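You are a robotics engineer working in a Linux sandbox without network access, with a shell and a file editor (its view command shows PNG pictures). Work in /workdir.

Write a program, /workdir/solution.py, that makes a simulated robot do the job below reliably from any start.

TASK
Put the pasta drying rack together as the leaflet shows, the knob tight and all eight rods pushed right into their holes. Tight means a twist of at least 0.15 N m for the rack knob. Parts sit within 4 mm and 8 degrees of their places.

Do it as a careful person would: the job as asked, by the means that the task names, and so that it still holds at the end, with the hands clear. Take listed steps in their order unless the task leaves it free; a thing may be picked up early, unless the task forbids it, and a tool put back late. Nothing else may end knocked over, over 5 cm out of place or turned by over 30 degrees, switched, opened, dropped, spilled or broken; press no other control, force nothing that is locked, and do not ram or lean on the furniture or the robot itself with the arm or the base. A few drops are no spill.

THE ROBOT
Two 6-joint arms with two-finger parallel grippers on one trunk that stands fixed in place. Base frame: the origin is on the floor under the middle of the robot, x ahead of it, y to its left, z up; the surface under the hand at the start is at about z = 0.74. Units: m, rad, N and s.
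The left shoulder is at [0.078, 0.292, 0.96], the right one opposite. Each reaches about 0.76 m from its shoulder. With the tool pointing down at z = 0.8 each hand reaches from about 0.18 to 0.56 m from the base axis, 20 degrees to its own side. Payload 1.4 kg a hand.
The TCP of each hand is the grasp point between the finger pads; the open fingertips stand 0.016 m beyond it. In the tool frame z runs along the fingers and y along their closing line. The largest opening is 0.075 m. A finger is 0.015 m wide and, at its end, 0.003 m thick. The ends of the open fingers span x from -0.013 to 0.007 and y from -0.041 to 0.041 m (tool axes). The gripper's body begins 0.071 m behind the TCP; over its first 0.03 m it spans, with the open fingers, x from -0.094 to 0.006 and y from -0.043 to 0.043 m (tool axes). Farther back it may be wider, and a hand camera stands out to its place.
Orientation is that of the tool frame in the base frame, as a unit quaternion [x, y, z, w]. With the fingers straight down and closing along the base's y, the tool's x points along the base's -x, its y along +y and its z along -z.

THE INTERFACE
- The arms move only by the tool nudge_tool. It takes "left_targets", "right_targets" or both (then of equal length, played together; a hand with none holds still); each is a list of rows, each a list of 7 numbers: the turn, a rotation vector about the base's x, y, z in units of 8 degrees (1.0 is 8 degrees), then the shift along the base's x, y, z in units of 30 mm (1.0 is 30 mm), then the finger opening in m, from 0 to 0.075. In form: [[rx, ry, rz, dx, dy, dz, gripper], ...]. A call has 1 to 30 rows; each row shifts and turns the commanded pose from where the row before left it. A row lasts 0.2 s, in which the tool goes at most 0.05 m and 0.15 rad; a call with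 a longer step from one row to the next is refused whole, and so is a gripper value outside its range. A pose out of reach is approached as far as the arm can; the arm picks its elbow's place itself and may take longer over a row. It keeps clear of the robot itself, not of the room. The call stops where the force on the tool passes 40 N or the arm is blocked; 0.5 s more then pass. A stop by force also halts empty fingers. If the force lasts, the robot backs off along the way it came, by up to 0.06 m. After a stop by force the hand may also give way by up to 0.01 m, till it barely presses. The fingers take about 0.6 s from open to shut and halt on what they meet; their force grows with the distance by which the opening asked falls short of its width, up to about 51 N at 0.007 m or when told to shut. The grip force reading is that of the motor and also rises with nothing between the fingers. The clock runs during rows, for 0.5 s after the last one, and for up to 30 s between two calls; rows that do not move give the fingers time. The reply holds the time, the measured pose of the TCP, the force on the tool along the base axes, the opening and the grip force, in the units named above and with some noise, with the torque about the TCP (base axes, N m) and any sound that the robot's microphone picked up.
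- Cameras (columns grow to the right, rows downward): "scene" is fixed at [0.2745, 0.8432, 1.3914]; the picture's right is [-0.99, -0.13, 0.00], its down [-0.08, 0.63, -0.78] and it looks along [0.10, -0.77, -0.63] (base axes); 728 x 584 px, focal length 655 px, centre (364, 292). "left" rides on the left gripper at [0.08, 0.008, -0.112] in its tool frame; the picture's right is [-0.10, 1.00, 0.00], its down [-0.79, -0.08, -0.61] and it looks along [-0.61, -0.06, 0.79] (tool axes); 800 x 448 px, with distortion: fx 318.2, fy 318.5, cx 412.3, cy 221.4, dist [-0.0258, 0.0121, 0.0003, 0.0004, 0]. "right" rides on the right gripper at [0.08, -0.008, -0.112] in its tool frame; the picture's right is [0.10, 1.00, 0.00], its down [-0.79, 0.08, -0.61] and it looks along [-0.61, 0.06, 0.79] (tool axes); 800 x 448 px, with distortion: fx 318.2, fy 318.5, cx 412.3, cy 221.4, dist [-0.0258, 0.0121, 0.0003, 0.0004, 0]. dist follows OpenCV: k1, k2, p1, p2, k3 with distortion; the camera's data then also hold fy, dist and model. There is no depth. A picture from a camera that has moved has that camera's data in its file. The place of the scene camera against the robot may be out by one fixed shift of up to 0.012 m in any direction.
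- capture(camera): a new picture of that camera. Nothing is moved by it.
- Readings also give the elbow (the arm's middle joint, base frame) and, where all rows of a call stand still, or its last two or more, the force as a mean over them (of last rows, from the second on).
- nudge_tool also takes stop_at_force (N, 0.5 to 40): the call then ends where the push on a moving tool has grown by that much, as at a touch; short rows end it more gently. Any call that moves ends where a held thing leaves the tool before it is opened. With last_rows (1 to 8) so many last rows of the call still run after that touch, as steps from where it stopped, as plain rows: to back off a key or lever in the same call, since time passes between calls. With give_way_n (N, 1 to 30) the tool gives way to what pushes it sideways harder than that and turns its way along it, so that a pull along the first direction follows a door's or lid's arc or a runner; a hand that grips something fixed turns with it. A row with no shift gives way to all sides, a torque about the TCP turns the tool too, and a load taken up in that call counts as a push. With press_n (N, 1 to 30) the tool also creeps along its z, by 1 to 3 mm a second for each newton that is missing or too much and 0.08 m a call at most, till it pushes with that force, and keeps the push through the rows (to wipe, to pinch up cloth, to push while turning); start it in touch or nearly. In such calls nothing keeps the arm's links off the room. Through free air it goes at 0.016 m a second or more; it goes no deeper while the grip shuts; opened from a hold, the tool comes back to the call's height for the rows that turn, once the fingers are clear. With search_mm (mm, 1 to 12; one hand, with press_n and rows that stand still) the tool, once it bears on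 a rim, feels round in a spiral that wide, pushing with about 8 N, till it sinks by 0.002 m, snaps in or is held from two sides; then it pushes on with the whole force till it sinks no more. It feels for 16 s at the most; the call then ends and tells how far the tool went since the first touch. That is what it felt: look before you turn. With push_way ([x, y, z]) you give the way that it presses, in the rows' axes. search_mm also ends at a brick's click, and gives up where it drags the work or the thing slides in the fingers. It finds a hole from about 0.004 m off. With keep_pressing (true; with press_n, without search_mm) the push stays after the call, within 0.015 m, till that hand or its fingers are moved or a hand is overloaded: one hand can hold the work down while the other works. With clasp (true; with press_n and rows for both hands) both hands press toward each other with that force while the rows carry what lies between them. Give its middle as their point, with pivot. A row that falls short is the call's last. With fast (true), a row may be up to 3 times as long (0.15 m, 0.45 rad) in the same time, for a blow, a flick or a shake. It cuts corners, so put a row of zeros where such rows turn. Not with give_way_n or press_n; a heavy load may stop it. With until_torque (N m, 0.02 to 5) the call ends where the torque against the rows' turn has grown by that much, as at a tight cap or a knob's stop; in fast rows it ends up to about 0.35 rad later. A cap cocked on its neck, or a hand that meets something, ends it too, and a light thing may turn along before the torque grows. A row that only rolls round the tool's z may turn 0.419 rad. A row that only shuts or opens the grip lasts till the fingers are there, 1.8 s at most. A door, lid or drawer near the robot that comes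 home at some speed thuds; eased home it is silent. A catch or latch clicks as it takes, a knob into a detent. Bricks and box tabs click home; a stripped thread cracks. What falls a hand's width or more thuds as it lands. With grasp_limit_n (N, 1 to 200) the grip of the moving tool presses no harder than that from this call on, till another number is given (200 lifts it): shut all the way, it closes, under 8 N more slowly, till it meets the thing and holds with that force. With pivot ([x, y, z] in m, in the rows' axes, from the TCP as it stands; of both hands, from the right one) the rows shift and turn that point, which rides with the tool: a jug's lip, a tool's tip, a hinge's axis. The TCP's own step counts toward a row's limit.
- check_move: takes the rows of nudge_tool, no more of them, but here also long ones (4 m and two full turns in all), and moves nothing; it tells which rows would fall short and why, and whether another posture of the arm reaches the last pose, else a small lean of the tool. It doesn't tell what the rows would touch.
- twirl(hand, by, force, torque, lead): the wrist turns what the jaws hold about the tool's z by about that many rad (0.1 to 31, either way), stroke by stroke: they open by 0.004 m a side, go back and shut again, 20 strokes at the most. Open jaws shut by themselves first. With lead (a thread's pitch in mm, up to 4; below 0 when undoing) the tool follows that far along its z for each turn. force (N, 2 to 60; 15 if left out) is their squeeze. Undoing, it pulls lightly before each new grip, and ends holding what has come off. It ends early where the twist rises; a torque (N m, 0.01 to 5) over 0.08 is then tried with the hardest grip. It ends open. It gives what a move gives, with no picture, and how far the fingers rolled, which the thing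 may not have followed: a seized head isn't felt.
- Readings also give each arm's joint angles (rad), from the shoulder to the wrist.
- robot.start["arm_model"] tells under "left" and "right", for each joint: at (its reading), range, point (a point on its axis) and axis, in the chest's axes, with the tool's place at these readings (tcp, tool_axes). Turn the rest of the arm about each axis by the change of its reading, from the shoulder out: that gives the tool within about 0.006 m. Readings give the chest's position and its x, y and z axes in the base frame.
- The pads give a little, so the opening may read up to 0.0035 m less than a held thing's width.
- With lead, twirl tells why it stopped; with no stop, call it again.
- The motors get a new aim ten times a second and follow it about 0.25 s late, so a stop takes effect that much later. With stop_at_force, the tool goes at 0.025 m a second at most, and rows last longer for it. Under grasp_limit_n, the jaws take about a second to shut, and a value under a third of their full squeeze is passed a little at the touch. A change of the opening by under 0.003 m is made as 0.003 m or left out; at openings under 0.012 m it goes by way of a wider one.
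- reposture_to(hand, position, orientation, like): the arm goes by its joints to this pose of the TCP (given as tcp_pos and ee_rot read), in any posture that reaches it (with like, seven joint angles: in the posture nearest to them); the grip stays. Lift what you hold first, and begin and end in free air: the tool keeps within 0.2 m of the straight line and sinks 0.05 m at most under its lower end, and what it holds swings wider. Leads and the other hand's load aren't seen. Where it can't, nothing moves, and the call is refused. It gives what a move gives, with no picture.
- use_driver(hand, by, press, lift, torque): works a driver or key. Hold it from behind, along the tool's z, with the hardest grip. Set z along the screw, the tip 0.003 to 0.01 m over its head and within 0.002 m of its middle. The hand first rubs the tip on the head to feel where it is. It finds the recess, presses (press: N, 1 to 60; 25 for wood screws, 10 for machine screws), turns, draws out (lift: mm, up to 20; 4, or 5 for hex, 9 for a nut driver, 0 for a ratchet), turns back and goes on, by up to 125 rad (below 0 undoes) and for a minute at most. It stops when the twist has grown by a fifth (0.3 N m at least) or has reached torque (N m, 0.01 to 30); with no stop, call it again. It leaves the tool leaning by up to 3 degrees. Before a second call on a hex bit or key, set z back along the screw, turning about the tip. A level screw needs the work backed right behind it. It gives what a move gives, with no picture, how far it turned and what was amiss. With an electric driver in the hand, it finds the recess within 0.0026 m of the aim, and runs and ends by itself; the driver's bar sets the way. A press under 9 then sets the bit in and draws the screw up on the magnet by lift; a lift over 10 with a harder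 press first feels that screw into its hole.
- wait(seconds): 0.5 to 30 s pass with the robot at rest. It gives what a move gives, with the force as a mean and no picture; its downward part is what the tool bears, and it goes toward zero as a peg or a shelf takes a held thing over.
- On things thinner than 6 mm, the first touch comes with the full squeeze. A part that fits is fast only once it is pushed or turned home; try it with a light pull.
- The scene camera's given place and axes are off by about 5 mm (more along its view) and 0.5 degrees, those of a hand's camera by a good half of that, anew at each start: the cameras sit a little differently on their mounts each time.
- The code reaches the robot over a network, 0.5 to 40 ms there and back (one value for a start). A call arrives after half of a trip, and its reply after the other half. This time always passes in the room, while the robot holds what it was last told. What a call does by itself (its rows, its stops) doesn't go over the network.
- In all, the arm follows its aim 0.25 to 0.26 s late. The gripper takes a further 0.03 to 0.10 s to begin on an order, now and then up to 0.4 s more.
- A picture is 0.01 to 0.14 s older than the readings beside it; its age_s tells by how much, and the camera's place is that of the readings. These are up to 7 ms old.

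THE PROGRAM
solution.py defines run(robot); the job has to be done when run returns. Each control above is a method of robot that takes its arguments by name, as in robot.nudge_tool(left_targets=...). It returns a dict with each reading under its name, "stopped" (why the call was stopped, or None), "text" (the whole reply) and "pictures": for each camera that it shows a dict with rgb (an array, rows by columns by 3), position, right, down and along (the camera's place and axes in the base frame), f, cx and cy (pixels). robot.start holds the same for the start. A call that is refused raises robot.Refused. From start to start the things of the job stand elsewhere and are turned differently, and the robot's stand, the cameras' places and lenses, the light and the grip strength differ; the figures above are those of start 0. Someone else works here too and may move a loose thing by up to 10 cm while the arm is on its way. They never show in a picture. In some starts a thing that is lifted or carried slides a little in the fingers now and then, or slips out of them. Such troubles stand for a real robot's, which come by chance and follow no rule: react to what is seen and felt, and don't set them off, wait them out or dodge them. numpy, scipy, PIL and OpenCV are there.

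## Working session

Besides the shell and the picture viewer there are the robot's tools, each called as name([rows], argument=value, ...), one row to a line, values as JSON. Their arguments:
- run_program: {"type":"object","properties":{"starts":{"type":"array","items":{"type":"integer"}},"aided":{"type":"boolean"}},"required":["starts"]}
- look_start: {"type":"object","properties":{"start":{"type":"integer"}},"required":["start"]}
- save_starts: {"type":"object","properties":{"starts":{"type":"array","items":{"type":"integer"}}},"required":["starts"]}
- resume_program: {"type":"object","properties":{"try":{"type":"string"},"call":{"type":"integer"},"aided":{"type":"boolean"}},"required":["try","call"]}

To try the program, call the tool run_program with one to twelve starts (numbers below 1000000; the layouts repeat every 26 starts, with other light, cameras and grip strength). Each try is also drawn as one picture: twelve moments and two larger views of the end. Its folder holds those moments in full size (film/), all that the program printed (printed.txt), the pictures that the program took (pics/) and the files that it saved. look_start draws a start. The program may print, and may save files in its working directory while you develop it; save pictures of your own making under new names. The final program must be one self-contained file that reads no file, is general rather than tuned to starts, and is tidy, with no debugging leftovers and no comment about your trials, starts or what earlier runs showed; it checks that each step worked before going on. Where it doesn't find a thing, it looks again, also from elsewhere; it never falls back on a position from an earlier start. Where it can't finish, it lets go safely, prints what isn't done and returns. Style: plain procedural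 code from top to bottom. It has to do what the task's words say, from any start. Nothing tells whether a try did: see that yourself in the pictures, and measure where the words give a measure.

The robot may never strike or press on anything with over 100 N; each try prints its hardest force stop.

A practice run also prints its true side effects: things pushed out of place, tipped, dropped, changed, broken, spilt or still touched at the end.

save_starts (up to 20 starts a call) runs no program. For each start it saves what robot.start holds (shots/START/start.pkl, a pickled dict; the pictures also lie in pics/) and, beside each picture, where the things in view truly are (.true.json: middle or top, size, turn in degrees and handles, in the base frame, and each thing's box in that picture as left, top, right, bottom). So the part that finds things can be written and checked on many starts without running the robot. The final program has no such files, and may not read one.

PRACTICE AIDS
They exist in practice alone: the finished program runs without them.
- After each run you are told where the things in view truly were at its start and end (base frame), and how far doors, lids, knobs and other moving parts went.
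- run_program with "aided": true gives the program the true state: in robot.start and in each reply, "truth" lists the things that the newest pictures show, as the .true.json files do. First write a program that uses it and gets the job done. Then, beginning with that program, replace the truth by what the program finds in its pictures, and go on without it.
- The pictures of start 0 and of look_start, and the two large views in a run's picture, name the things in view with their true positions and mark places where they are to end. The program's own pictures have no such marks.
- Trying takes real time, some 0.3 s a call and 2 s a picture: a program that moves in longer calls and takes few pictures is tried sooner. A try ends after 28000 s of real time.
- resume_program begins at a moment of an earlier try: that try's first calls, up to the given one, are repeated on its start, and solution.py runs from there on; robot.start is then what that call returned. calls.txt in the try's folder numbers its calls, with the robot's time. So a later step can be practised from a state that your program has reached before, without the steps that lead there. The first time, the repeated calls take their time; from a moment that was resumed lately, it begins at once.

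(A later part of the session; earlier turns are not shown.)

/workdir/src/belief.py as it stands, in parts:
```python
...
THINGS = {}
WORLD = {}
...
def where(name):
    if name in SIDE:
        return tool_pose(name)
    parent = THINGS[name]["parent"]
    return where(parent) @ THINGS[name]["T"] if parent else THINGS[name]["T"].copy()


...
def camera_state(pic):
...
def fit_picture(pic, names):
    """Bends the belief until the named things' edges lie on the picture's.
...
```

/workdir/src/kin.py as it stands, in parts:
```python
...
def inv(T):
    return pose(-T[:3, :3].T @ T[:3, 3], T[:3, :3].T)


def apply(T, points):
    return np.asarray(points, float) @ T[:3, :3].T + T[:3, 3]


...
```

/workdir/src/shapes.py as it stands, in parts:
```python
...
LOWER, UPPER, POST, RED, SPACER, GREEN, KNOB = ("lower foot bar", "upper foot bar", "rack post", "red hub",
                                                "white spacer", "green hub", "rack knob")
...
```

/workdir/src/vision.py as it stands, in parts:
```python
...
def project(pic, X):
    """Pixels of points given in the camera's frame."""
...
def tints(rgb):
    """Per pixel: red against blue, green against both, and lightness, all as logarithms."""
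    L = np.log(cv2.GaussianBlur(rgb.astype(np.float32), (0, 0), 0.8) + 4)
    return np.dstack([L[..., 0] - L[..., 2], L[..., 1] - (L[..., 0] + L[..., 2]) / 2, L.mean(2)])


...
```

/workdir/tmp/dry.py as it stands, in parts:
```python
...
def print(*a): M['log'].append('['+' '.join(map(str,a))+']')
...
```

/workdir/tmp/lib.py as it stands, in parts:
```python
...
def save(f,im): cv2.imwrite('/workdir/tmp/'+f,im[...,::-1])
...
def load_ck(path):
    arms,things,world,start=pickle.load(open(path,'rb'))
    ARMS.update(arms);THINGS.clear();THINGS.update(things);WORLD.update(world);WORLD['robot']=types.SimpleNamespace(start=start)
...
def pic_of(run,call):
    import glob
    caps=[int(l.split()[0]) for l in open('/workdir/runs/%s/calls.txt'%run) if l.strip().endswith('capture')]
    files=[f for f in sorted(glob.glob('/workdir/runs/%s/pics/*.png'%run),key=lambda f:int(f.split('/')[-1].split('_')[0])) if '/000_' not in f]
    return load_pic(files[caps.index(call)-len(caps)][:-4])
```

View /workdir/runs/047_start28/ov/355_left.jpg

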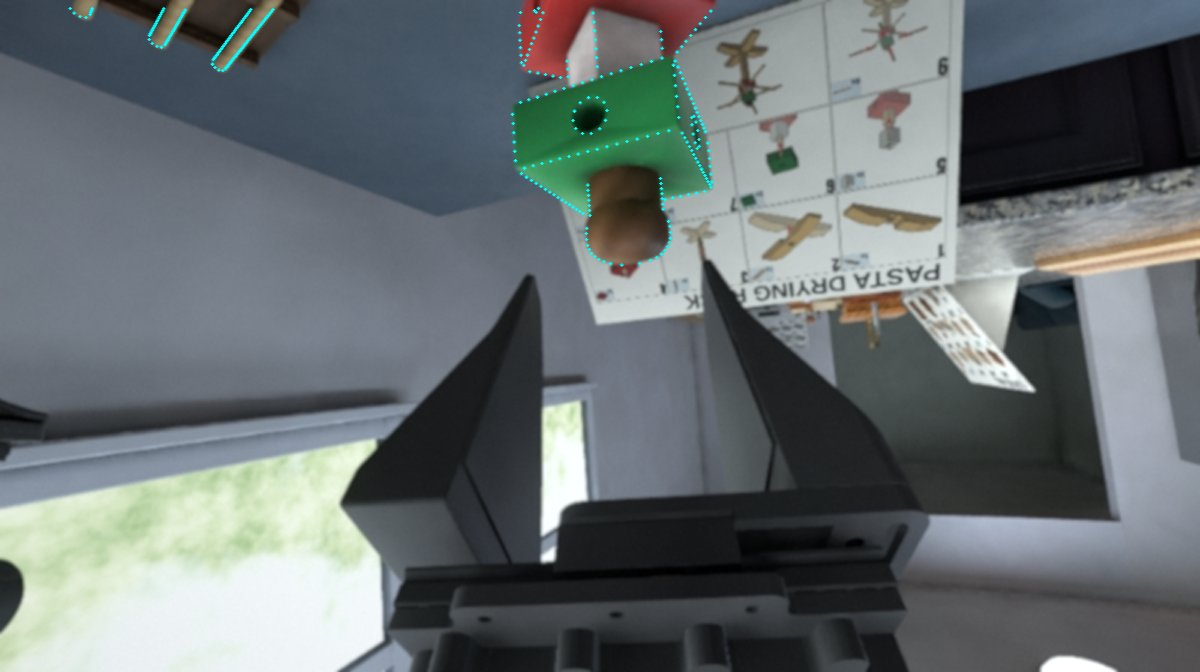

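```bash
cd /workdir; cat src/belief.py
```

```text
# ---------------------------------------------------------------- what is known: one Kalman filter for arms, cameras and parts

STIFFNESS = np.array([80.0, 80.0, 80.0, 10.0, 10.0, 10.0])
OFFSET, FLEX, PLAY, BACKLASH, SLACK, TRIM, STAND, MOUNT = (slice(0, 6), slice(6, 12), slice(12, 18), slice(18, 24),
                                                           slice(24, 30), slice(30, 33), slice(33, 39), slice(39, 45))
SLACK_SIZE = np.array([0.8, 0.5, 0.5, 1.1, 1.1, 1.1]) * 1e-3
ARM_ERRORS = 1e-3 * np.concatenate([np.zeros(6), [0, 0.8, 0.5, 7, 7, 0], [0, 0, 0, 1, 2, 0], [-2.5, -0.4, -0.1, -0.1, -0.6, -0.5], np.zeros(21)])
ARM_DOUBT = 1e-3 * np.concatenate([[15, 15, 15, 55, 50, 50], [0.5, 0.7, 1, 5, 6, 3], [0, 0, 0, 1.5, 1.5, 1], [1.2, 0.4, 0.3, 0.5, 0.5, 0.5],
                                   1e3 * SLACK_SIZE, [5, 5, 5], [2.5, 2.5, 2.5, 12, 12, 5], [2.5, 2.5, 4.5, 6, 6, 6]])
LINK_CENTRES = np.array([[0, 1, 0, 0, 0, 0], [0, 0.5, 0.5, 0, 0, 0], [0, 0, 0.5, 0.5, 0, 0], [0, 0, 0, 0.3, 0.7, 0], [0, 0, 0, 0, 1, 0], [0, 0, 0, 0, 1, 0]])
LINK_WEIGHTS = np.triu(np.tile(9.81 * np.array([0, 1.24, 0.85, 0.46, 0.35, 0.55]), (6, 1)))
NAMES = ["scene"] + list(SHAPES)
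SLOT = {hand: slice(45 * i, 45 * i + 45) for i, hand in enumerate(SIDE)}
SLOT.update({name: slice(90 + 6 * i, 96 + 6 * i) for i, name in enumerate(NAMES)})
SIZE = 90 + 6 * len(NAMES)

ARMS = {}
THINGS = {}
WORLD = {}


def moved(T, twist):
    return T @ pose(twist[:3], turn(twist[3:]))


def skew(v):
    return np.array([[0, -v[2], v[1]], [v[2], 0, -v[0]], [-v[1], v[0], 0]])


def adjoint(T):
    A = np.zeros((6, 6))
    A[:3, :3] = A[3:, 3:] = T[:3, :3]
    A[:3, 3:] = skew(T[:3, 3]) @ T[:3, :3]
    return A


def arm_doubt(hand):
    """The covariance of an arm's error figures; its trim about cancels what the others do to the fingertips over the table."""
    T = pose([0.38, 0.2 * SIDE[hand], 0.85], tool_axes(-0.3 * SIDE[hand], 0))
    A = np.eye(45)
    A[TRIM, OFFSET] = -jacobian(hand, solve_arm(hand, T)[0])[:3]
    A[TRIM, STAND][:, 3:] = skew(T[:3, 3] - arm_base(hand))
    return A @ np.diag(ARM_DOUBT ** 2) @ A.T


def error_terms(hand, q):
    """The matrix that turns an arm's error figures into the difference between true and read joint angles.

    The trim is a fixed shift of the TCP that the joints make up, which takes much of them where the elbow is nearly straight."""
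    points, axes, T = chain(hand, q)
    centres = LINK_CENTRES @ points + np.array([0, 0, 0, 0, 0.03, 0.09])[:, None] * T[..., None, :3, 2]
    torque = cross(LINK_WEIGHTS @ centres - LINK_WEIGHTS.sum(1)[:, None] * points, axes)[..., 2] + ARMS[hand]["load"]
    J = np.concatenate([cross(axes, T[..., None, :3, 3] - points), axes], -1)
    one = np.ones_like(torque)
    terms = [np.eye(6) * d[..., None] for d in (one, torque - [0, 9, 4.2, 0, 0, 0], np.tanh(torque / 0.06), one * ARMS[hand]["way"], one)]
    return np.concatenate(terms + [np.linalg.solve(J @ J.swapaxes(-1, -2) + 1e-4 * np.eye(6), J[..., :3])], -1)


def true_joints(hand, q=None):
    q = ARMS[hand]["q"] if q is None else q
    return q + error_terms(hand, q) @ ARMS[hand]["errors"][:33]


def readings_for(hand, true):
    """The joint readings that go with true joint angles."""
    q = true = np.asarray(true)
    for _ in range(25):
        miss = true - true_joints(hand, q)
        q = np.maximum(q + miss, [-9, -9, STRAIGHT + 0.25, -9, -9, -9])
        if np.abs(miss).max() < 2e-4:
            break
    return q


def stand_pose(hand):
    return moved(pose(arm_base(hand)), ARMS[hand]["errors"][STAND]) @ pose(-arm_base(hand))


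def tool_state(hand):
    """The true pose of the tool, and its twist in the base frame for each figure of the filter."""
    q, stand = ARMS[hand]["q"], stand_pose(hand)
    terms = error_terms(hand, q)
    points, axes, T = chain(hand, q + terms @ ARMS[hand]["errors"][:33])
    J = np.zeros((6, SIZE))
    J[:, SLOT[hand]][:, :33] = adjoint(stand) @ np.vstack([cross(points, axes).T, axes.T]) @ terms
    J[:, SLOT[hand]][:, STAND] = adjoint(pose(arm_base(hand)))
    return stand @ T, J


def tool_pose(hand):
    return stand_pose(hand) @ forward(hand, true_joints(hand))


def joints_for(hand, T):
    """The true joint angles for poses of the tool, and the room left to the limits of these and of their readings."""
    true, room = solve_arm(hand, inv(stand_pose(hand)) @ T)
    inward = np.maximum(0.0, rz(-SIDE[hand] * true[..., 0])[..., 0] @ -ARMS[hand]["errors"][TRIM]) / 0.129
    read_bend = np.maximum(0.3, 1.24 * np.sqrt(inward))
    spare = true[..., 2] - STRAIGHT - read_bend - inward / read_bend
    room = np.array(np.minimum(np.where(room < 0, room, limit_room(true)), 0.04 + np.minimum(spare, 0.25 * spare)))
    close = (room > 0) & (limit_room(true) < 0.35)
    room[close] = np.minimum(room[close], limit_room(2 * true[close] - true_joints(hand, true[close])))
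    return true, room


def state(name):
    """The pose of a hand or a thing, and its twist in the base frame for each figure of the filter."""
    if name in SIDE:
        return tool_state(name)
    thing = THINGS[name]
    T, J = state(thing["parent"]) if thing["parent"] else (np.eye(4), np.zeros((6, SIZE)))
    T = T @ thing["T"]
    J[:, SLOT[name]] += adjoint(T)
    return T, J


def where(name):
    if name in SIDE:
        return tool_pose(name)
    parent = THINGS[name]["parent"]
    return where(parent) @ THINGS[name]["T"] if parent else THINGS[name]["T"].copy()


def mount_pose(hand):
    return moved(ARMS[hand]["mount"], ARMS[hand]["errors"][MOUNT])


def camera_state(pic):
    if pic["camera"] == "scene":
        return state("scene")
    hand = pic["camera"]
    T, J = tool_state(hand)
    T = T @ mount_pose(hand)
    J[:, SLOT[hand]][:, MOUNT] += adjoint(T)
    return T, J


def known():
    return [name for name in SHAPES if name in THINGS]


def missing():
    return [name for name in SHAPES if name not in THINGS]


def carrier(name):
    """The hand that carries a thing, or None."""
    while name and name not in SIDE:
        name = THINGS[name]["parent"]
    return name


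def loosen(name, doubt, frame=None):
    """Adds doubt about a thing's pose: three shifts and three turns in a frame, or about its middle along the base's axes."""
    T = where(name)
    A = adjoint(inv(T) @ (pose(T[:3, 3]) if frame is None else frame))
    WORLD["P"][SLOT[name], SLOT[name]] += A @ np.diag(np.square(doubt)) @ A.T


def put(name, T, doubt, parent=None):
    """Starts afresh on a thing, at the pose T in its parent's frame."""
    THINGS[name] = {"T": T.copy(), "parent": parent}
    WORLD["P"][SLOT[name], :] = WORLD["P"][:, SLOT[name]] = 0
    loosen(name, doubt)


def hand_over(name, parent):
    """From now on the thing moves with another parent; what is known about it is kept."""
    T, J = state(name)
    base, K = state(parent) if parent else (np.eye(4), 0)
    A, P = adjoint(inv(T)) @ (J - K), WORLD["P"]
    rows = A @ P
    P[SLOT[name], :], P[:, SLOT[name]] = rows, rows.T
    P[SLOT[name], SLOT[name]] = rows @ A.T
    THINGS[name] = {"T": inv(base) @ T, "parent": parent}


def relabel(name, T):
    """Gives a part the pose T, in which it looks the same as before."""
    S = inv(where(name)) @ T
    A, P = adjoint(inv(S)), WORLD["P"]
    THINGS[name]["T"] = THINGS[name]["T"] @ S
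    P[SLOT[name], :] = A @ P[SLOT[name], :]
    P[:, SLOT[name]] = P[:, SLOT[name]] @ A.T


def forget(name):
    """A part is no longer where it was, and neither is anything that sat on it."""
    for child in [child for child in known() if THINGS[child]["parent"] == name]:
        forget(child)
    del THINGS[name]
    WORLD["rack"] = [part for part in WORLD["rack"] if part != name]
    WORLD["holes"] = {hole: rod for hole, rod in WORLD["holes"].items() if rod != name}
    WORLD["home"] = WORLD["home"] & set(WORLD["holes"])
    WORLD["tight"] = WORLD["tight"] and name != KNOB


def snapshot():
    return {hand: ARMS[hand]["errors"] for hand in SIDE}, {name: thing["T"] for name, thing in THINGS.items()}


def restore(saved, change=np.zeros(SIZE)):
    for hand, errors in saved[0].items():
        ARMS[hand]["errors"] = errors + change[SLOT[hand]]
    for name, T in saved[1].items():
        THINGS[name]["T"] = moved(T, change[SLOT[name]])


def note_joints(hand, q):
    """Takes in new joint readings; the part of the arm's error that follows no rule fades as the joints move."""
    arm, P = ARMS[hand], WORLD["P"]
    step = q - arm["q"]
    arm["way"] = np.clip(arm["way"] + step / 0.003, -1, 1)
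    arm["q"] = q
    keep = np.exp(-np.abs(step).sum() / 1.2)
    index = np.arange(SIZE)[SLOT[hand]][SLACK]
    arm["errors"] = arm["errors"].copy()
    arm["errors"][SLACK] *= keep
    P[index, :] *= keep
    P[:, index] *= keep
    P[index, index] += (1 - keep ** 2) * SLACK_SIZE ** 2


def develop(pic, camera):
    """Adds the smoothed picture and its colour maps; colours are judged against the table's, as this camera sees it."""
    pic = dict(pic, camera=camera)
    tint = tints(pic["rgb"])
    C = camera_state(pic)[0]
    grid = np.array([(x, y, TABLE) for x in np.arange(0.38, 0.64, 0.01) for y in np.arange(-0.5, 0.5, 0.01)])
    P = apply(inv(C), grid)
    uv = project(pic, P)
    seen = in_frame(pic, P, uv)
    solids, balls = screens(pic, C, [])
    seen[seen] = ~(behind_solids(P[seen], solids, 0.004) | behind_balls(P[seen], balls))
    if seen.sum() > 150:
        values = lookup(tint, uv[seen][None])[0]
        values = values[values[:, 0] < np.percentile(values[:, 0], 30) + 0.05]
        WORLD["table tint"].setdefault(camera, []).append(np.median(values, 0))
    known = WORLD["table tint"].get(camera, [np.array([-0.2, 0.0, 4.5])])
    pic["smooth"] = cv2.GaussianBlur(pic["rgb"].astype(np.float32), (0, 0), 0.6)
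    pic["maps"] = colour_maps(tint - np.median(known, 0))
    return pic


def screens(pic, C, names):
    """The convex bodies and balls, in the camera's frame, that can hide things: the robot and the named parts."""
    solids, balls = [TRUNK_SOLID[None] @ C], []
    for hand in SIDE:
        solids.append(gripper_solids(round(ARMS[hand]["width"], 3)) @ inv(tool_pose(hand)) @ C)
        if hand != pic["camera"]:
            centres, radii = arm_balls(hand, [true_joints(hand)], 0.0)
            balls.append(np.column_stack([apply(inv(C), centres[0]), radii + 0.012 * (pic["camera"] == "scene")])[FINGER_BALLS:])
    solids += [SHAPES[name]["solids"] @ inv(where(name)) @ C for name in names]
    return np.vstack(solids), np.vstack(balls)


def view_of(pic, names):
    """The visible edge samples of the named things, as they are believed to lie."""
    C = camera_state(pic)[0]
    solids, balls = screens(pic, C, [])
    poses = {name: inv(C) @ where(name) for name in THINGS if name in SHAPES}
    bodies = {name: SHAPES[name]["solids"] @ inv(T) for name, T in poses.items()}
    found = {}
    for name in names:
        sight = unit(poses[name][:3, 3])
        near = [bodies[n] for n, T in poses.items() if n != name and np.linalg.norm(np.cross(T[:3, 3], sight)) < 0.28]
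        S = edge_samples(pic, SHAPES[name], poses[name], np.vstack([solids] + near), balls)
        if S["weight"].sum() > 5:
            found[name] = S
    return found


def relative_state(pic, names):
    """The things' poses in the camera's frame, and their own twists for each figure of the filter."""
    C, K = camera_state(pic)
    states = [state(name) for name in names]
    return [inv(C) @ T for T, _ in states], np.vstack([adjoint(inv(T)) @ (J - K) for T, J in states])


def picture_doubt(pic, name, T):
    """What one picture cannot tell of a thing's pose T in the camera's frame, however many edges it shows."""
    sight = T[:3, 3] @ T[:3, :3] * (0.03 if carrier(name) == pic["camera"] else 0.012 if name == KNOB else 0.004)
    return block_diag(np.eye(3) * (7e-4 * max(T[2, 3], 0.15)) ** 2 + np.outer(sight, sight), np.eye(3) * 0.002 ** 2)


def fit_picture(pic, names):
    """Bends the belief until the named things' edges lie on the picture's.

    Returns how well each thing agrees (0 to 1) and the covariance that would follow."""
    saved, P = snapshot(), WORLD["P"]
    change, shrink = np.zeros(SIZE), 1.0
    names = list(view_of(pic, names))
    if not names:
        return {}, P
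    count = len(names)
    poses, A = relative_state(pic, names)
    floor = block_diag(*[picture_doubt(pic, name, T) for name, T in zip(names, poses)])
    first = A @ P @ A.T
    own = np.zeros(6 * count)
    for _ in range(9):
        views = view_of(pic, names)
        poses, A = relative_state(pic, names)
        prior = A @ P @ A.T + floor
        start = A @ change + own
        twist = own.copy()
        widest = 0.0
        for i, name in enumerate(names):
            if name in views:
                S, k = views[name], slice(6 * i, 6 * i + 6)
                J = edge_rows(pic, S, poses[i])[1]
                S["spread"] = np.clip(shrink * np.minimum(1.5 * np.sqrt(np.abs(((J @ first[k, k]) * J).sum(1))) + 1, 24), 0.8, None)
                widest = max(widest, S["spread"].max())
                find_edges(pic, SHAPES[name]["colour"], S, int(2 * S["spread"].max() + 2))
        for _ in range(3):
            H, pull = np.zeros((6 * count, 6 * count)), np.zeros(6 * count)
            for i, name in enumerate(names):
                if name in views:
                    S, k = views[name], slice(6 * i, 6 * i + 6)
                    now, S["J"] = edge_rows(pic, S, moved(poses[i], twist[k]))
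                    gap, S["trust"] = match_edges(S, now, S["spread"])
                    w = S["trust"] * S["weight"] / S["spread"] ** 2 * np.where(S["rim"], 1, np.minimum(1, 2 / S["spread"]))
                    H[k, k], pull[k] = S["J"].T @ (S["J"] * w[:, None]), S["J"].T @ (w * gap)
            gain = np.linalg.inv(np.eye(6 * count) + H @ prior)
            force = gain @ (pull + H @ (start + twist - own))
            twist = prior @ force - start + own
        change, own = P @ A.T @ force, floor @ force
        restore(saved, change)
        if widest < 0.81:
            break
        shrink *= 0.6
    AP = A @ P
    after = P - AP.T @ gain @ H @ AP
    return {name: agreement(S) for name, S in views.items()}, (after + after.T) / 2


def agreement(S):
    """The share of a thing's edges that were found, with an eye on the direction in which the fewest were."""
    found = np.minimum(1, S["trust"] / np.where(S["rim"], 0.45, 0.3))
    weight = S["weight"] * np.where(S["rim"], 1, 0.5)
    n = S["normal"]
    spare = 1.5 * np.eye(2)
    least = eigh(n.T @ (n * (weight * found)[:, None]) + 0.7 * spare, n.T @ (n * weight[:, None]) + spare, eigvals_only=True)[0]
    return float(np.sqrt(max(least, 0) * (weight @ found) / weight.sum()))


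def measure(pic, names, need=0.62):
    """Updates the belief from the things that the picture agrees with, and returns each one's agreement.

    One that does not agree at first is tried again by itself, once the others have set the camera right."""
    saved, scores = snapshot(), {}
    while names:
        now, P = fit_picture(pic, names)
        scores.update(now)
        names = [name for name in now if now[name] >= need]
        if len(names) == len(now):
            WORLD["P"] = P
            break
        restore(saved)
    for name in [name for name in scores if names and name not in names]:
        saved = snapshot()
        now, P = fit_picture(pic, [name])
        scores[name] = now.get(name, 0.0)
        if scores[name] >= need:
            WORLD["P"] = P
        else:
            restore(saved)
    return scores


def take_in(A, miss, doubt):
    """Updates the belief from a plain measurement: A times the filter's figures lies off by miss."""
    P = WORLD["P"]
    gain = np.linalg.solve(A @ P @ A.T + np.diag(np.square(doubt)), A @ P).T
    restore(snapshot(), gain @ miss)
    P = P - gain @ A @ P
    WORLD["P"] = (P + P.T) / 2


def aim_camera(pic, names):
    """Turns a hand camera's believed pose until the named parts lie on patches of their colours."""
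    C, J = camera_state(pic)
    A = adjoint(inv(C)) @ J
    spread, centre = A @ WORLD["P"] @ A.T, np.zeros(6)
    solids, balls = screens(pic, C, [])
    points = {}
    for name in names:
        P = apply(inv(C) @ where(name), SHAPES[name]["balls"][:, :3])
        P = P[in_frame(pic, P, project(pic, P), -30) & ~behind_solids(P, solids, 0.004) & ~behind_balls(P, balls)]
        if len(P):
            points[name] = P
    if len(points) < 2:
        return
    inverse, chance = np.linalg.inv(spread), np.random.default_rng(0)
    for blur, count in ((5, 4000), (3, 1500), (2, 1000), (1.5, 1000)):
        twists = chance.multivariate_normal(centre, spread, count)
        turns = Rotation.from_rotvec(twists[:, 3:]).as_matrix()
        soft = {colour: cv2.GaussianBlur(pic["maps"][colour], (0, 0), blur) for colour in {SHAPES[n]["colour"] for n in points}}
        merit = -0.03 * ((twists @ inverse) * twists).sum(1)
        for name, P in points.items():
            P = (P - twists[:, None, :3]) @ turns
            uv = project(pic, P)
            merit += np.where(in_frame(pic, P, uv, 0), lookup(soft[SHAPES[name]["colour"]], uv), 0.3).mean(1)
        best = twists[np.argsort(-merit)[:30]]
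        centre, spread = best[:8].mean(0), np.cov(best.T) + 0.05 * spread
    take_in(A[3:], centre[3:] + np.cross(unit(np.vstack(list(points.values())).mean(0)), centre[:3]) / 0.5, [0.012, 0.012, 0.03])


def doubt_between(name, other, point):
    """The covariance, in the base's axes, of where a point and the turn of one thing lie against another."""
    J = state(name)[1] - (state(other)[1] if other else 0)
    A = adjoint(pose(-np.asarray(point))) @ J
    return A @ WORLD["P"] @ A.T


# ---------------------------------------------------------------- the robot's body

TRUNK_BOXES = [(pose([0.05, 0, 0.83]), np.array([0.125, 0.44, 0.032])), (pose([-0.03, 0, 1.3]), np.array([0.04, 0.04, 0.5])),
               (pose([0.06, 0.3, 0.92]), np.array([0.05, 0.055, 0.08])), (pose([0.06, -0.3, 0.92]), np.array([0.05, 0.055, 0.08]))]
TRUNK_SOLID = solid([(x, y, z) for x in (-0.075, 0.18) for y in (-0.445, 0.445) for z in (0.79, 0.862)])
FINGER = np.array([(-0.002, 0.002, 0.013, 0.003), (0.003, 0.002, 0.012, 0.003), (0.002, 0.003, 0.003, 0.004), (-0.01, 0.003, 0.002, 0.004),
                   (0.001, 0.005, -0.012, 0.006), (-0.018, 0.005, -0.012, 0.006), (-0.002, 0.009, -0.032, 0.01), (-0.028, 0.009, -0.032, 0.01),
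                   (-0.007, 0.015, -0.057, 0.015), (-0.033, 0.015, -0.057, 0.015), (-0.058, 0.015, -0.06, 0.015)])
FINGER_BALLS, NO_BALLS = 2 * len(FINGER), np.zeros((0, 4))
PALM = np.array([(x, y, -0.085, 0.019) for x in (-0.011, -0.044, -0.077) for y in (-0.027, 0, 0.027)]
                + [(-0.044, 0, -0.125, 0.036), (-0.044, 0, -0.166, 0.038), (0.0, 0, -0.125, 0.011), (0.02, 0, -0.122, 0.011),
                   (0.04, 0, -0.12, 0.011), (0.06, 0, -0.118, 0.011), (0.082, 0, -0.115, 0.023)])


def hand_balls(width):
    return np.vstack([FINGER * [1, s, 1, 1] + [0, s * width / 2, 0, 0] for s in (-1, 1)] + [PALM])


def arm_balls(hand, Q, width, extra=NO_BALLS):
    """Balls that cover the arm, and extra ones in the tool frame, for each row of joint angles: centres and radii."""
    local = np.vstack([hand_balls(width), extra])
    points, axes, T = chain(hand, Q)
    bulge, (shoulder, elbow, wrist, knuckle) = SIDE[hand] * axes[:, 4], points[:, 1:5].swapaxes(0, 1)
    links = [knuckle + 0.055 * bulge, (wrist + knuckle) / 2 + 0.04 * bulge, wrist]
    links += [elbow + (wrist - elbow) * f for f in (0.8, 0.6, 0.4, 0.2, 0)] + [shoulder + (elbow - shoulder) * f for f in (0.8, 0.6, 0.4)]
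    centres = np.concatenate([local[:, :3] @ T[:, :3, :3].swapaxes(1, 2) + T[:, None, :3, 3], np.stack(links, 1)], 1)
    radii = np.concatenate([local[:, 3], [0.038, 0.036, 0.042, 0.04, 0.042, 0.045, 0.055, 0.055, 0.048, 0.04, 0.038]])
    return apply(stand_pose(hand), centres), radii
```

```bash
cd /workdir; cat src/looking.py src/finding.py
```

```text
# ---------------------------------------------------------------- looking

OVERVIEWS = [(0.30, 0.23, 1.0, -8, 4), (0.40, 0.24, 0.98, -45, 12), (0.36, 0.30, 0.96, 22, 6), (0.44, 0.14, 0.99, -25, 22),
             (0.29, 0.15, 0.95, -55, -4), (0.33, 0.40, 0.96, -15, -2)]
AGREES, ABSENT = 0.62, 0.35


def picture(camera):
    return develop(WORLD["robot"].capture(camera=camera)["pictures"][camera], camera)


def overview_pose(hand, index):
    x, y, z, heading, lean = OVERVIEWS[index]
    return pose([x, y * SIDE[hand], z], tool_axes(np.radians(heading) * SIDE[hand], np.radians(lean)))


def search_missing(pic, fallen=False):
    """Enters the parts that are not known and that this picture shows."""
    before = known()
    if len(WORLD["rests"]) < 2:
        search_rests(pic)
    search(pic, [name for name in missing() if name not in RODS], fallen)
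    for rod in [name for name in missing() if name in RODS and len(WORLD["rests"]) == 2]:
        search(pic, [rod], fallen, 0.8)
    if len(known()) > len(before):
        measure(pic, [name for name in known() if name not in before])


def tell_bars_apart(pic, evidence):
    """From straight above the two bars look alike; slanting views show which has its notch upward.

    Adds this picture's to the evidence that they are named rightly, and swaps them where it falls below zero."""
    if LOWER in THINGS and UPPER in THINGS:
        places, poses = {name: THINGS.pop(name) for name in (LOWER, UPPER)}, {}
        for name, other in ((LOWER, UPPER), (UPPER, LOWER)):
            scores = [try_place(pic, bar, places[name]["T"], [0.002, 0.002, 0.001, 0.005, 0.005, 0.01])[0] for bar in (name, other)]
            evidence += (scores[0] - scores[1]) * (max(scores) > 0.7)
            poses[other] = places[name]["T"]
        THINGS.update(places)
        if evidence < 0:
            for name, T in poses.items():
                enter(name, T)
    return abs(evidence)


def survey():
    """Finds the table, the leaflet and all parts, and learns how the arms and cameras truly stand."""
    pic = develop(WORLD["robot"].start["pictures"]["scene"], "scene")
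    leaflets, edges, evidence = [find_leaflet(pic)], [find_table_edge(pic)], 0.0
    WORLD["leaflet"] = leaflets[0][1]
    search_missing(pic)
    for index in range(len(OVERVIEWS)):
        for hand in SIDE:
            if index > 2:
                travel(OTHER[hand], overview_pose(OTHER[hand], 0))
            travel(hand, overview_pose(hand, index))
            pic = picture(hand)
            aim_camera(pic, known())
            if sum(score > 0.75 for score in measure(pic, known()).values()) >= 2:
                search_missing(pic)
                evidence = tell_bars_apart(pic, evidence)
        pic = picture("scene")
        measure(pic, known())
        search_missing(pic)
        if index < 2:
            leaflets.append(find_leaflet(pic))
            edges.append(find_table_edge(pic))
            WORLD["leaflet"] = max(leaflets, key=lambda found: found[0])[1]
        if index >= 1 and not missing():
            break
    if missing():
        raise Setback("not found: %s" % ", ".join(missing()))
    for rest, rods in zip(WORLD["rests"], (RODS[:4], RODS[4:])):
        rest[:2, 3] = np.mean([where(rod)[:2, 3] for rod in rods], 0)
    places = np.array([where(name)[:3, 3] for name in known()])
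    WORLD["table"] = min(max(edges)[1], places[:, 0].min()), places[:, 1].min() - 0.06, places[:, 1].max() + 0.06


def compare(pic, names, others=3):
    """Measures the named things in a picture, with a few near them that steady the camera's pose; returns how well they agree."""
    eye = camera_state(pic)[0][:3, 3]
    rest = sorted(view_of(pic, [name for name in known() if name not in names]), key=lambda name: np.linalg.norm(where(name)[:3, 3] - eye))
    scores = measure(pic, list(names) + rest[:others], AGREES)
    return [scores.get(name, 0.0) for name in names]


def look(camera, names):
    return compare(picture(camera), names)


def viewing_pose(hand, point, heading, lean, distance, angle):
    """The tool's pose from which its camera sees a point at a distance, so many degrees off the fingers' direction."""
    R = tool_axes(heading, np.radians(lean))
    sight = np.array([-np.sin(np.radians(angle)), 0, np.cos(np.radians(angle))])
    return pose(point - R @ (ARMS[hand]["mount"][:3, 3] + distance * sight), R)


def seen_from(hand, q, names, point):
    """How much of the named things' edges near a point the hand's camera would see from these joint angles."""
    now, ARMS[hand]["q"] = ARMS[hand]["q"], readings_for(hand, q)
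    views = view_of(dict(WORLD["robot"].start["pictures"][hand], camera=hand), names)
    ARMS[hand]["q"] = now
    return [views[name]["weight"] @ np.exp(-np.linalg.norm(apply(where(name), views[name]["X"]) - point, axis=1) / 0.08)
            if name in views else 0.0 for name in names]


def watch(hand, names, point, coming=(), anew=False):
    """Takes a hand to where its camera has a good view of the named things near a point, across the other camera's view or, anew, its own.

    The other arm may yet go to the joint angles in coming."""
    tilts = (25, 40, 55) if point[2] < TABLE + 0.1 else (55, 70)
    views = list(product((0, 25, -25, 50, -50, 75, -75), tilts, (0.2, 0.24, 0.3, 0.38)))
    poses = np.array([viewing_pose(hand, point, bearing(hand, point) + np.radians(swing), lean, distance, 17) for swing, lean, distance in views])
    Q, room = joints_for(hand, poses)
    gap = gaps(hand, Q, OPEN, obstacles(carried(hand)), load_balls(hand), [true_joints(OTHER[hand]), *coming])
    other_sight = unit(camera_state({"camera": hand if anew else OTHER[hand]})[0][:3, 3] - point)
    options = []
    for i in np.flatnonzero((room > 0.08) & (gap > 0.02)):
        repeat = abs(unit(apply(poses[i], ARMS[hand]["mount"][:3, 3]) - point) @ other_sight)
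        options.append((4 * views[i][2] + (5 if anew else 1.5) * repeat + 0.25 * np.abs(Q[i] - ARMS[hand]["q"]).max(), i))
    if not options:
        raise Setback("the %s hand finds no place to look from" % hand)
    best = min((cost - np.log(np.add(seen_from(hand, Q[i], names, point), 1)).sum(), i) for cost, i in sorted(options)[:25])[1]
    ARMS[hand]["opening"] = ARMS[hand]["opening"] if carried(hand) else OPEN
    travel(hand, poses[best])


# ---------------------------------------------------------------- finding things on the table

CELL = 0.002
FIELD_X, FIELD_Y = np.arange(0.16, 0.92, CELL), np.arange(-0.68, 0.68, CELL)
ROD_ON_REST, ROD_ROW = 0.019, (-0.0635, -0.0212, 0.0212, 0.0635)


def lying(name):
    """The ways in which a part lies about, the usual one first: height of its middle, its turn, half length and width, and yaw symmetry."""
    if name in (LOWER, UPPER):
        return [(0.014, np.eye(3), 0.118, 0.02, np.pi)]
    if name == POST:
        return [(0.013, ry(np.pi / 2), 0.128, 0.012, 2 * np.pi)]
    if name in (RED, GREEN):
        return [(0.012, np.eye(3), HUB_HALF, HUB_HALF, np.pi / 2), (HUB_HALF, rx(np.pi / 2), HUB_HALF, 0.014, np.pi)]
    if name == SPACER:
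        return [(0.017, np.eye(3), 0.015, 0.015, np.pi / 2), (0.014, ry(np.pi / 2), 0.017, 0.014, np.pi)]
    if name == KNOB:
        return [(0.016, np.eye(3), 0.015, 0.015, 0.0), (0.0155, ry(np.pi / 2 - 0.09), 0.016, 0.015, 2 * np.pi)]
    return [(height, ry(np.pi / 2), ROD_HALF, 0.005, np.pi) for height in (ROD_ON_REST, 0.005)]


def top_view(pic, colour, height):
    """A colour map laid on a level plane; rows run along the base's x, columns along its y."""
    x, y = np.meshgrid(FIELD_X, FIELD_Y, indexing="ij")
    P = apply(inv(camera_state(pic)[0]), np.dstack([x, y, np.full_like(x, TABLE + height)]))
    uv = project(pic, P)
    return lookup(pic["maps"][colour], uv) * in_frame(pic, P, uv, 1).astype(np.float32)


def likely_places(pic, name, way, count, row=(0.0,)):
    """The places (x, y, yaw) where a patch of the part's colour and size lies, or a row of such patches side by side."""
    height, _, length, width, period = way
    image = top_view(pic, SHAPES[name]["colour"], height)
    if name in (SPACER, KNOB):
        surround = 0.7 * image + 0.5 * (1 - top_view(pic, "table", height))
    else:
        surround = image
    cells = int((np.hypot(length, max(row)) + 0.035) / CELL)
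    x, y = CELL * np.mgrid[-cells:cells + 1, -cells:cells + 1]
    yaws = np.arange(0, min(period, np.pi) - 0.01, min(0.26, 0.8 * width / length + 0.02)) if period else [0.0]
    scores = []
    for yaw in yaws:
        across = np.min([np.abs(y * np.cos(yaw) - x * np.sin(yaw) - offset) for offset in row], 0)
        beyond = np.maximum(np.abs(x * np.cos(yaw) + y * np.sin(yaw)) - length, across - width)
        inner, outer = (beyond < 0).astype(np.float32), ((beyond > 0.6 * width) & (beyond < 0.6 * width + 0.012)).astype(np.float32)
        scores.append(cv2.filter2D(image, -1, inner / inner.sum()) - cv2.filter2D(surround, -1, outer / outer.sum()))
    best, turn_index = np.max(scores, 0), np.argmax(scores, 0)
    x, y = np.meshgrid(FIELD_X, FIELD_Y, indexing="ij")
    places = []
    while len(places) < count and best.max() > 0.2:
        i, j = np.unravel_index(best.argmax(), best.shape)
        yaw, dx, dy = yaws[turn_index[i, j]], x - FIELD_X[i], y - FIELD_Y[j]
        places.append((FIELD_X[i], FIELD_Y[j], yaw))
        best[(np.abs(dx * np.cos(yaw) + dy * np.sin(yaw)) < length + 0.02) & (np.abs(dy * np.cos(yaw) - dx * np.sin(yaw)) < width + 0.012)] = 0
    return places


def overlaps(name, T):
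    """The known parts in whose room a part at T would lie."""
    balls = SHAPES[name]["balls"]
    centres = apply(T, balls[:, :3])
    return [other for other in THINGS if other in SHAPES and other != name
            and (box_distance(centres, part_boxes(other, where(other))) < 0.3 * balls[:, 3]).mean() > 0.15]


def try_place(pic, name, T, doubt, frame=None):
    """Fits one part from a guess, the camera taken as it is believed; returns the agreement and the fitted pose."""
    P, before = WORLD["P"], THINGS.get(name)
    WORLD["P"] = np.zeros((SIZE, SIZE))
    put(name, T, np.zeros(6))
    loosen(name, doubt, frame)
    score = fit_picture(pic, [name])[0].get(name, 0.0)
    T = where(name)
    S = view_of(pic, [name]).get(name)
    whole = outline(SHAPES[name], apply(inv(T), camera_state(pic)[0][:3, 3]))[0]
    WORLD["P"] = P
    del THINGS[name]
    if before:
        THINGS[name] = before
    return (score * min(1.0, len(S["X"]) / len(whole) / 0.55) if S else 0.0), T


def misleading(pic, name, T):
    """Whether a place shows a part's colour anyway: the floor beyond the table's edge, a known part high up in front of it or, for the knob, a rest."""
    C = camera_state(pic)[0]
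    raised = [SHAPES[other]["solids"] @ inv(where(other)) @ C for other in known() if other != name and where(other)[2, 3] > TABLE + 0.05]
    covered = raised and behind_solids(apply(inv(C) @ T, SHAPES[name]["balls"][:, :3]), np.vstack(raised), 0.007).mean() > 0.5
    on_rest = any((np.abs(apply(inv(rest), T[:3, 3]))[:2] < [0.07, 0.1]).all() for rest in WORLD["rests"])
    return T[0, 3] < WORLD["table"][0] - 0.01 or covered or name == KNOB and on_rest


def try_lying(pic, name, way, x, y, yaw):
    """Fits a part that lies in the given way near a place; returns the agreement and the pose."""
    T = pose([x, y, TABLE + way[0]], rz(yaw) @ way[1])
    if overlaps(name, T) or misleading(pic, name, T):
        return 0.0, T
    score, T = try_place(pic, name, T, [0.006, 0.006, 0.001, 0.005, 0.005, 0.04 + 0.002 / way[2]])
    return score, pose([T[0, 3], T[1, 3], TABLE + way[0]], rz(yaw_of(T[:3, :3] @ way[1].T)) @ way[1])


def enter(name, T):
    put(name, T, [0.012, 0.012, 0.0005 if name in RODS else 1e-4, 0.001, 0.001, 0.06])


def search(pic, names, fallen, need=0.72):
    """Looks in one picture for parts whose places are not known, fallen over if need be, and enters those that it finds."""
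    tries = []
    for name in names:
        for way in lying(name)[:1 + fallen]:
            for x, y, yaw in likely_places(pic, name, way, 10 if name in RODS else 4):
                for extra in np.arange(0, way[4] + 1e-6 - 0.5, 0.52 if name in (SPACER, KNOB) else np.pi) if way[4] else (0,):
                    tries.append((*try_lying(pic, name, way, x, y, yaw + extra), name))
    for score, T, name in sorted(tries, key=lambda t: -t[0]):
        if score >= need and name not in THINGS and not overlaps(name, T):
            enter(name, T)


def search_rests(pic):
    """Looks for rests with their four rods, and enters those that it finds."""
    way = lying(RODS[0])[0]
    found = []
    for x, y, yaw in likely_places(pic, RODS[0], way, 4, ROD_ROW):
        rest = pose([x, y, TABLE + 0.008], rz(yaw))
        if all(np.linalg.norm(T[:2, 3] - [x, y]) > 0.12 for T in WORLD["rests"]):
            fits = [try_lying(pic, RODS[0], way, *apply(rest, [0, offset, 0])[:2], yaw) for offset in ROD_ROW]
            good = [(T, offset) for (score, T), offset in zip(fits, ROD_ROW) if score > 0.7]
            if len(good) == 4:
                R = rz(yaw + np.mean([wrap(np.arctan2(T[1, 2], T[0, 2]) - yaw, np.pi) for T, _ in good]))
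                middle = np.mean([T[:3, 3] - offset * R[:, 1] for T, offset in good], 0)
                found.append((sum(score for score, _ in fits), pose([*middle[:2], TABLE], R)))
    for _, rest in sorted(found, key=lambda f: -f[0]):
        if len(WORLD["rests"]) < 2 and all(np.linalg.norm(T[:2, 3] - rest[:2, 3]) > 0.12 for T in WORLD["rests"]):
            for rod, offset in zip(RODS[4 * len(WORLD["rests"]):], ROD_ROW):
                enter(rod, rest @ pose([0, offset, way[0]], way[1]))
            WORLD["rests"].append(rest)


def yaw_of(R):
    return np.arctan2(R[1, 0] - R[0, 1], R[0, 0] + R[1, 1])


def find_leaflet(pic):
    """The leaflet's card as a box: the leaning rectangle that best covers a patch of paper colour."""
    C = inv(camera_state(pic)[0])
    inner = [(0, y, z) for y in np.linspace(-0.205, 0.205, 9) for z in np.linspace(0.012, 0.29, 6)]
    outer = [(0, y, -0.015) for y in np.linspace(-0.2, 0.2, 15)] + [(0, y, z) for y in (-0.235, 0.235) for z in np.linspace(0.01, 0.15, 4)]
    places = np.array([(x, y, TABLE) for x in np.arange(0.5, 1.0, 0.01) for y in np.arange(-0.35, 0.35, 0.01)])
    best = (0.45, None)
    for yaw in np.radians(np.arange(-36, 37, 3)):
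        R = rz(yaw) @ ry(np.pi / 6)
        P = apply(C, places[:, None] + np.array(inner + outer) @ R.T)
        uv = project(pic, P)
        seen = in_frame(pic, P, uv, 1)
        paper, table = lookup(pic["maps"]["white"], uv), lookup(pic["maps"]["table"], uv)
        score = np.where(seen, paper - table, 0.3)[:, :len(inner)].mean(1) * np.where(seen, table, 0.3)[:, len(inner):].mean(1)
        if score.max() > best[0]:
            best = (score.max(), pose(places[score.argmax()] + R @ [0.05, 0, 0.15], R))
    return best


def find_table_edge(pic):
    """How sharply the table's colour sets in at its near edge, and the x of that edge."""
    x, y = np.meshgrid(np.arange(0.15, 0.5, 0.003), np.arange(-0.45, 0.45, 0.01), indexing="ij")
    P = apply(inv(camera_state(pic)[0]), np.dstack([x, y, np.full_like(x, TABLE)]))
    share = lookup(pic["maps"]["table"], project(pic, P)).mean(1)
    rise = share[4:] - share[:-4]
    return rise.max(), x[rise.argmax() + 2, 0]


def part_boxes(name, T, grow=0.0):
    return [(T @ pose(box[:3]), box[3:] + grow) for box in SHAPES[name]["boxes"]]


def box_distance(points, boxes, reach=0.11):
    """The signed distance from each point to the nearest of the boxes, up to a reach."""
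    flat = np.reshape(points, (-1, 3))
    nearest, heights = np.full(len(flat), reach), flat[:, 2].copy()
    for T, half in boxes:
        span = np.abs(T[:3, :3]) @ half + reach
        near = np.flatnonzero(np.abs(heights - T[2, 3]) < span[2])
        near = near[np.abs(flat[near, 1] - T[1, 3]) < span[1]]
        if len(near):
            x, y, z = np.abs(T[:3, :3].T @ (flat[near] - T[:3, 3]).T) - half[:, None]
            outside = np.sqrt(np.maximum(x, 0) ** 2 + np.maximum(y, 0) ** 2 + np.maximum(z, 0) ** 2)
            nearest[near] = np.minimum(nearest[near], outside + np.minimum(np.maximum(x, np.maximum(y, z)), 0))
    return nearest.reshape(np.shape(points)[:-1])
```

```bash
cd /workdir; cat > tmp/kn.py <<'E'
exec(open('/workdir/tmp/lib.py').read())
import glob,re
cases=[('047_start28',355),('047_start28',348),('047_start51',336),('047_start26',442),('047_start50',375),('047_start49',235)]
tiles=[]
for run,call in cases:
    load_ck('/workdir/runs/%s/ck/%03d_m.pkl'%(run,call))
    pic=pic_of(run,call)
    sc,_=fit_picture(pic,[KNOB]+([GREEN] if GREEN in THINGS else []))
    C=camera_state(pic)[0]; c=project(pic,apply(inv(C),where(KNOB)[:3,3]))
    tint=tints(pic['rgb'])-np.median(WORLD['table tint'][pic['camera']],0)
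    u,v=int(c[0]),int(c[1])
    print(run,call,pic['camera'],sc,'tint',np.percentile(tint[v-12:v+12,u-12:u+12].reshape(-1,3),[5,50,95],axis=0).T.round(2).tolist(),'table',np.median(WORLD['table tint'][pic['camera']],0),WORLD['table tint'][pic['camera']][-1])
    def crop(im):
        im=cv2.copyMakeBorder(im,60,60,60,60,0)
        return cv2.resize(im[v:v+120,u:u+120],None,fx=2.5,fy=2.5,interpolation=cv2.INTER_NEAREST)
    tiles.append(np.vstack([crop(pic['rgb']),crop(np.dstack([(255*pic['maps']['loose brown']).astype(np.uint8)]*3))]))
save('kn.png',np.hstack(tiles))
E
OMP_NUM_THREADS=1 python3 tmp/kn.py
```

```text
047_start28 355 left {'rack knob': 0.4030917320801023, 'green hub': 0.8303543652259087} tint [[0.8, 0.92, 0.97], [-0.01, 0.05, 0.18], [-0.96, -0.5, -0.16]] table [-0.299  0.01   4.409] [-0.325  0.013  4.455]
047_start28 348 left {'rack knob': 0.7638011938969074, 'green hub': 0.8393818019436892} tint [[0.9, 0.95, 0.99], [0.03, 0.07, 0.1], [-0.76, -0.56, -0.36]] table [-0.297  0.01   4.402] [-0.427  0.655  3.769]
047_start51 336 left {'rack knob': 0.5970499880864314, 'green hub': 0.8966092245403668} tint [[0.75, 0.87, 0.97], [-0.03, 0.04, 0.14], [-1.15, -0.8, -0.47]] table [-0.287  0.013  4.362] [-0.303  0.013  4.324]
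047_start26 442 right {'rack knob': 0.5726952750354516, 'green hub': 0.8974560857834383} tint [[0.72, 0.82, 0.93], [-0.01, 0.03, 0.09], [-0.58, -0.32, -0.11]] table [-0.151 -0.002  4.601] [-0.158 -0.001  4.684]
047_start50 375 left {'rack knob': 0.6035556829180514, 'green hub': 0.8060159597621543} tint [[0.75, 0.92, 1.02], [-0.01, 0.06, 0.19], [-1.28, -0.74, -0.4]] table [-0.12   0.017  4.717] [-0.137  0.016  4.659]
047_start49 235 right {'rack knob': 0.024364300475491738} tint [[-0.02, -0.01, 0.01], [-0.0, 0.0, 0.01], [0.07, 0.09, 0.11]] table [-0.182  0.002  4.669] [-0.182  0.002  4.72 ]
```

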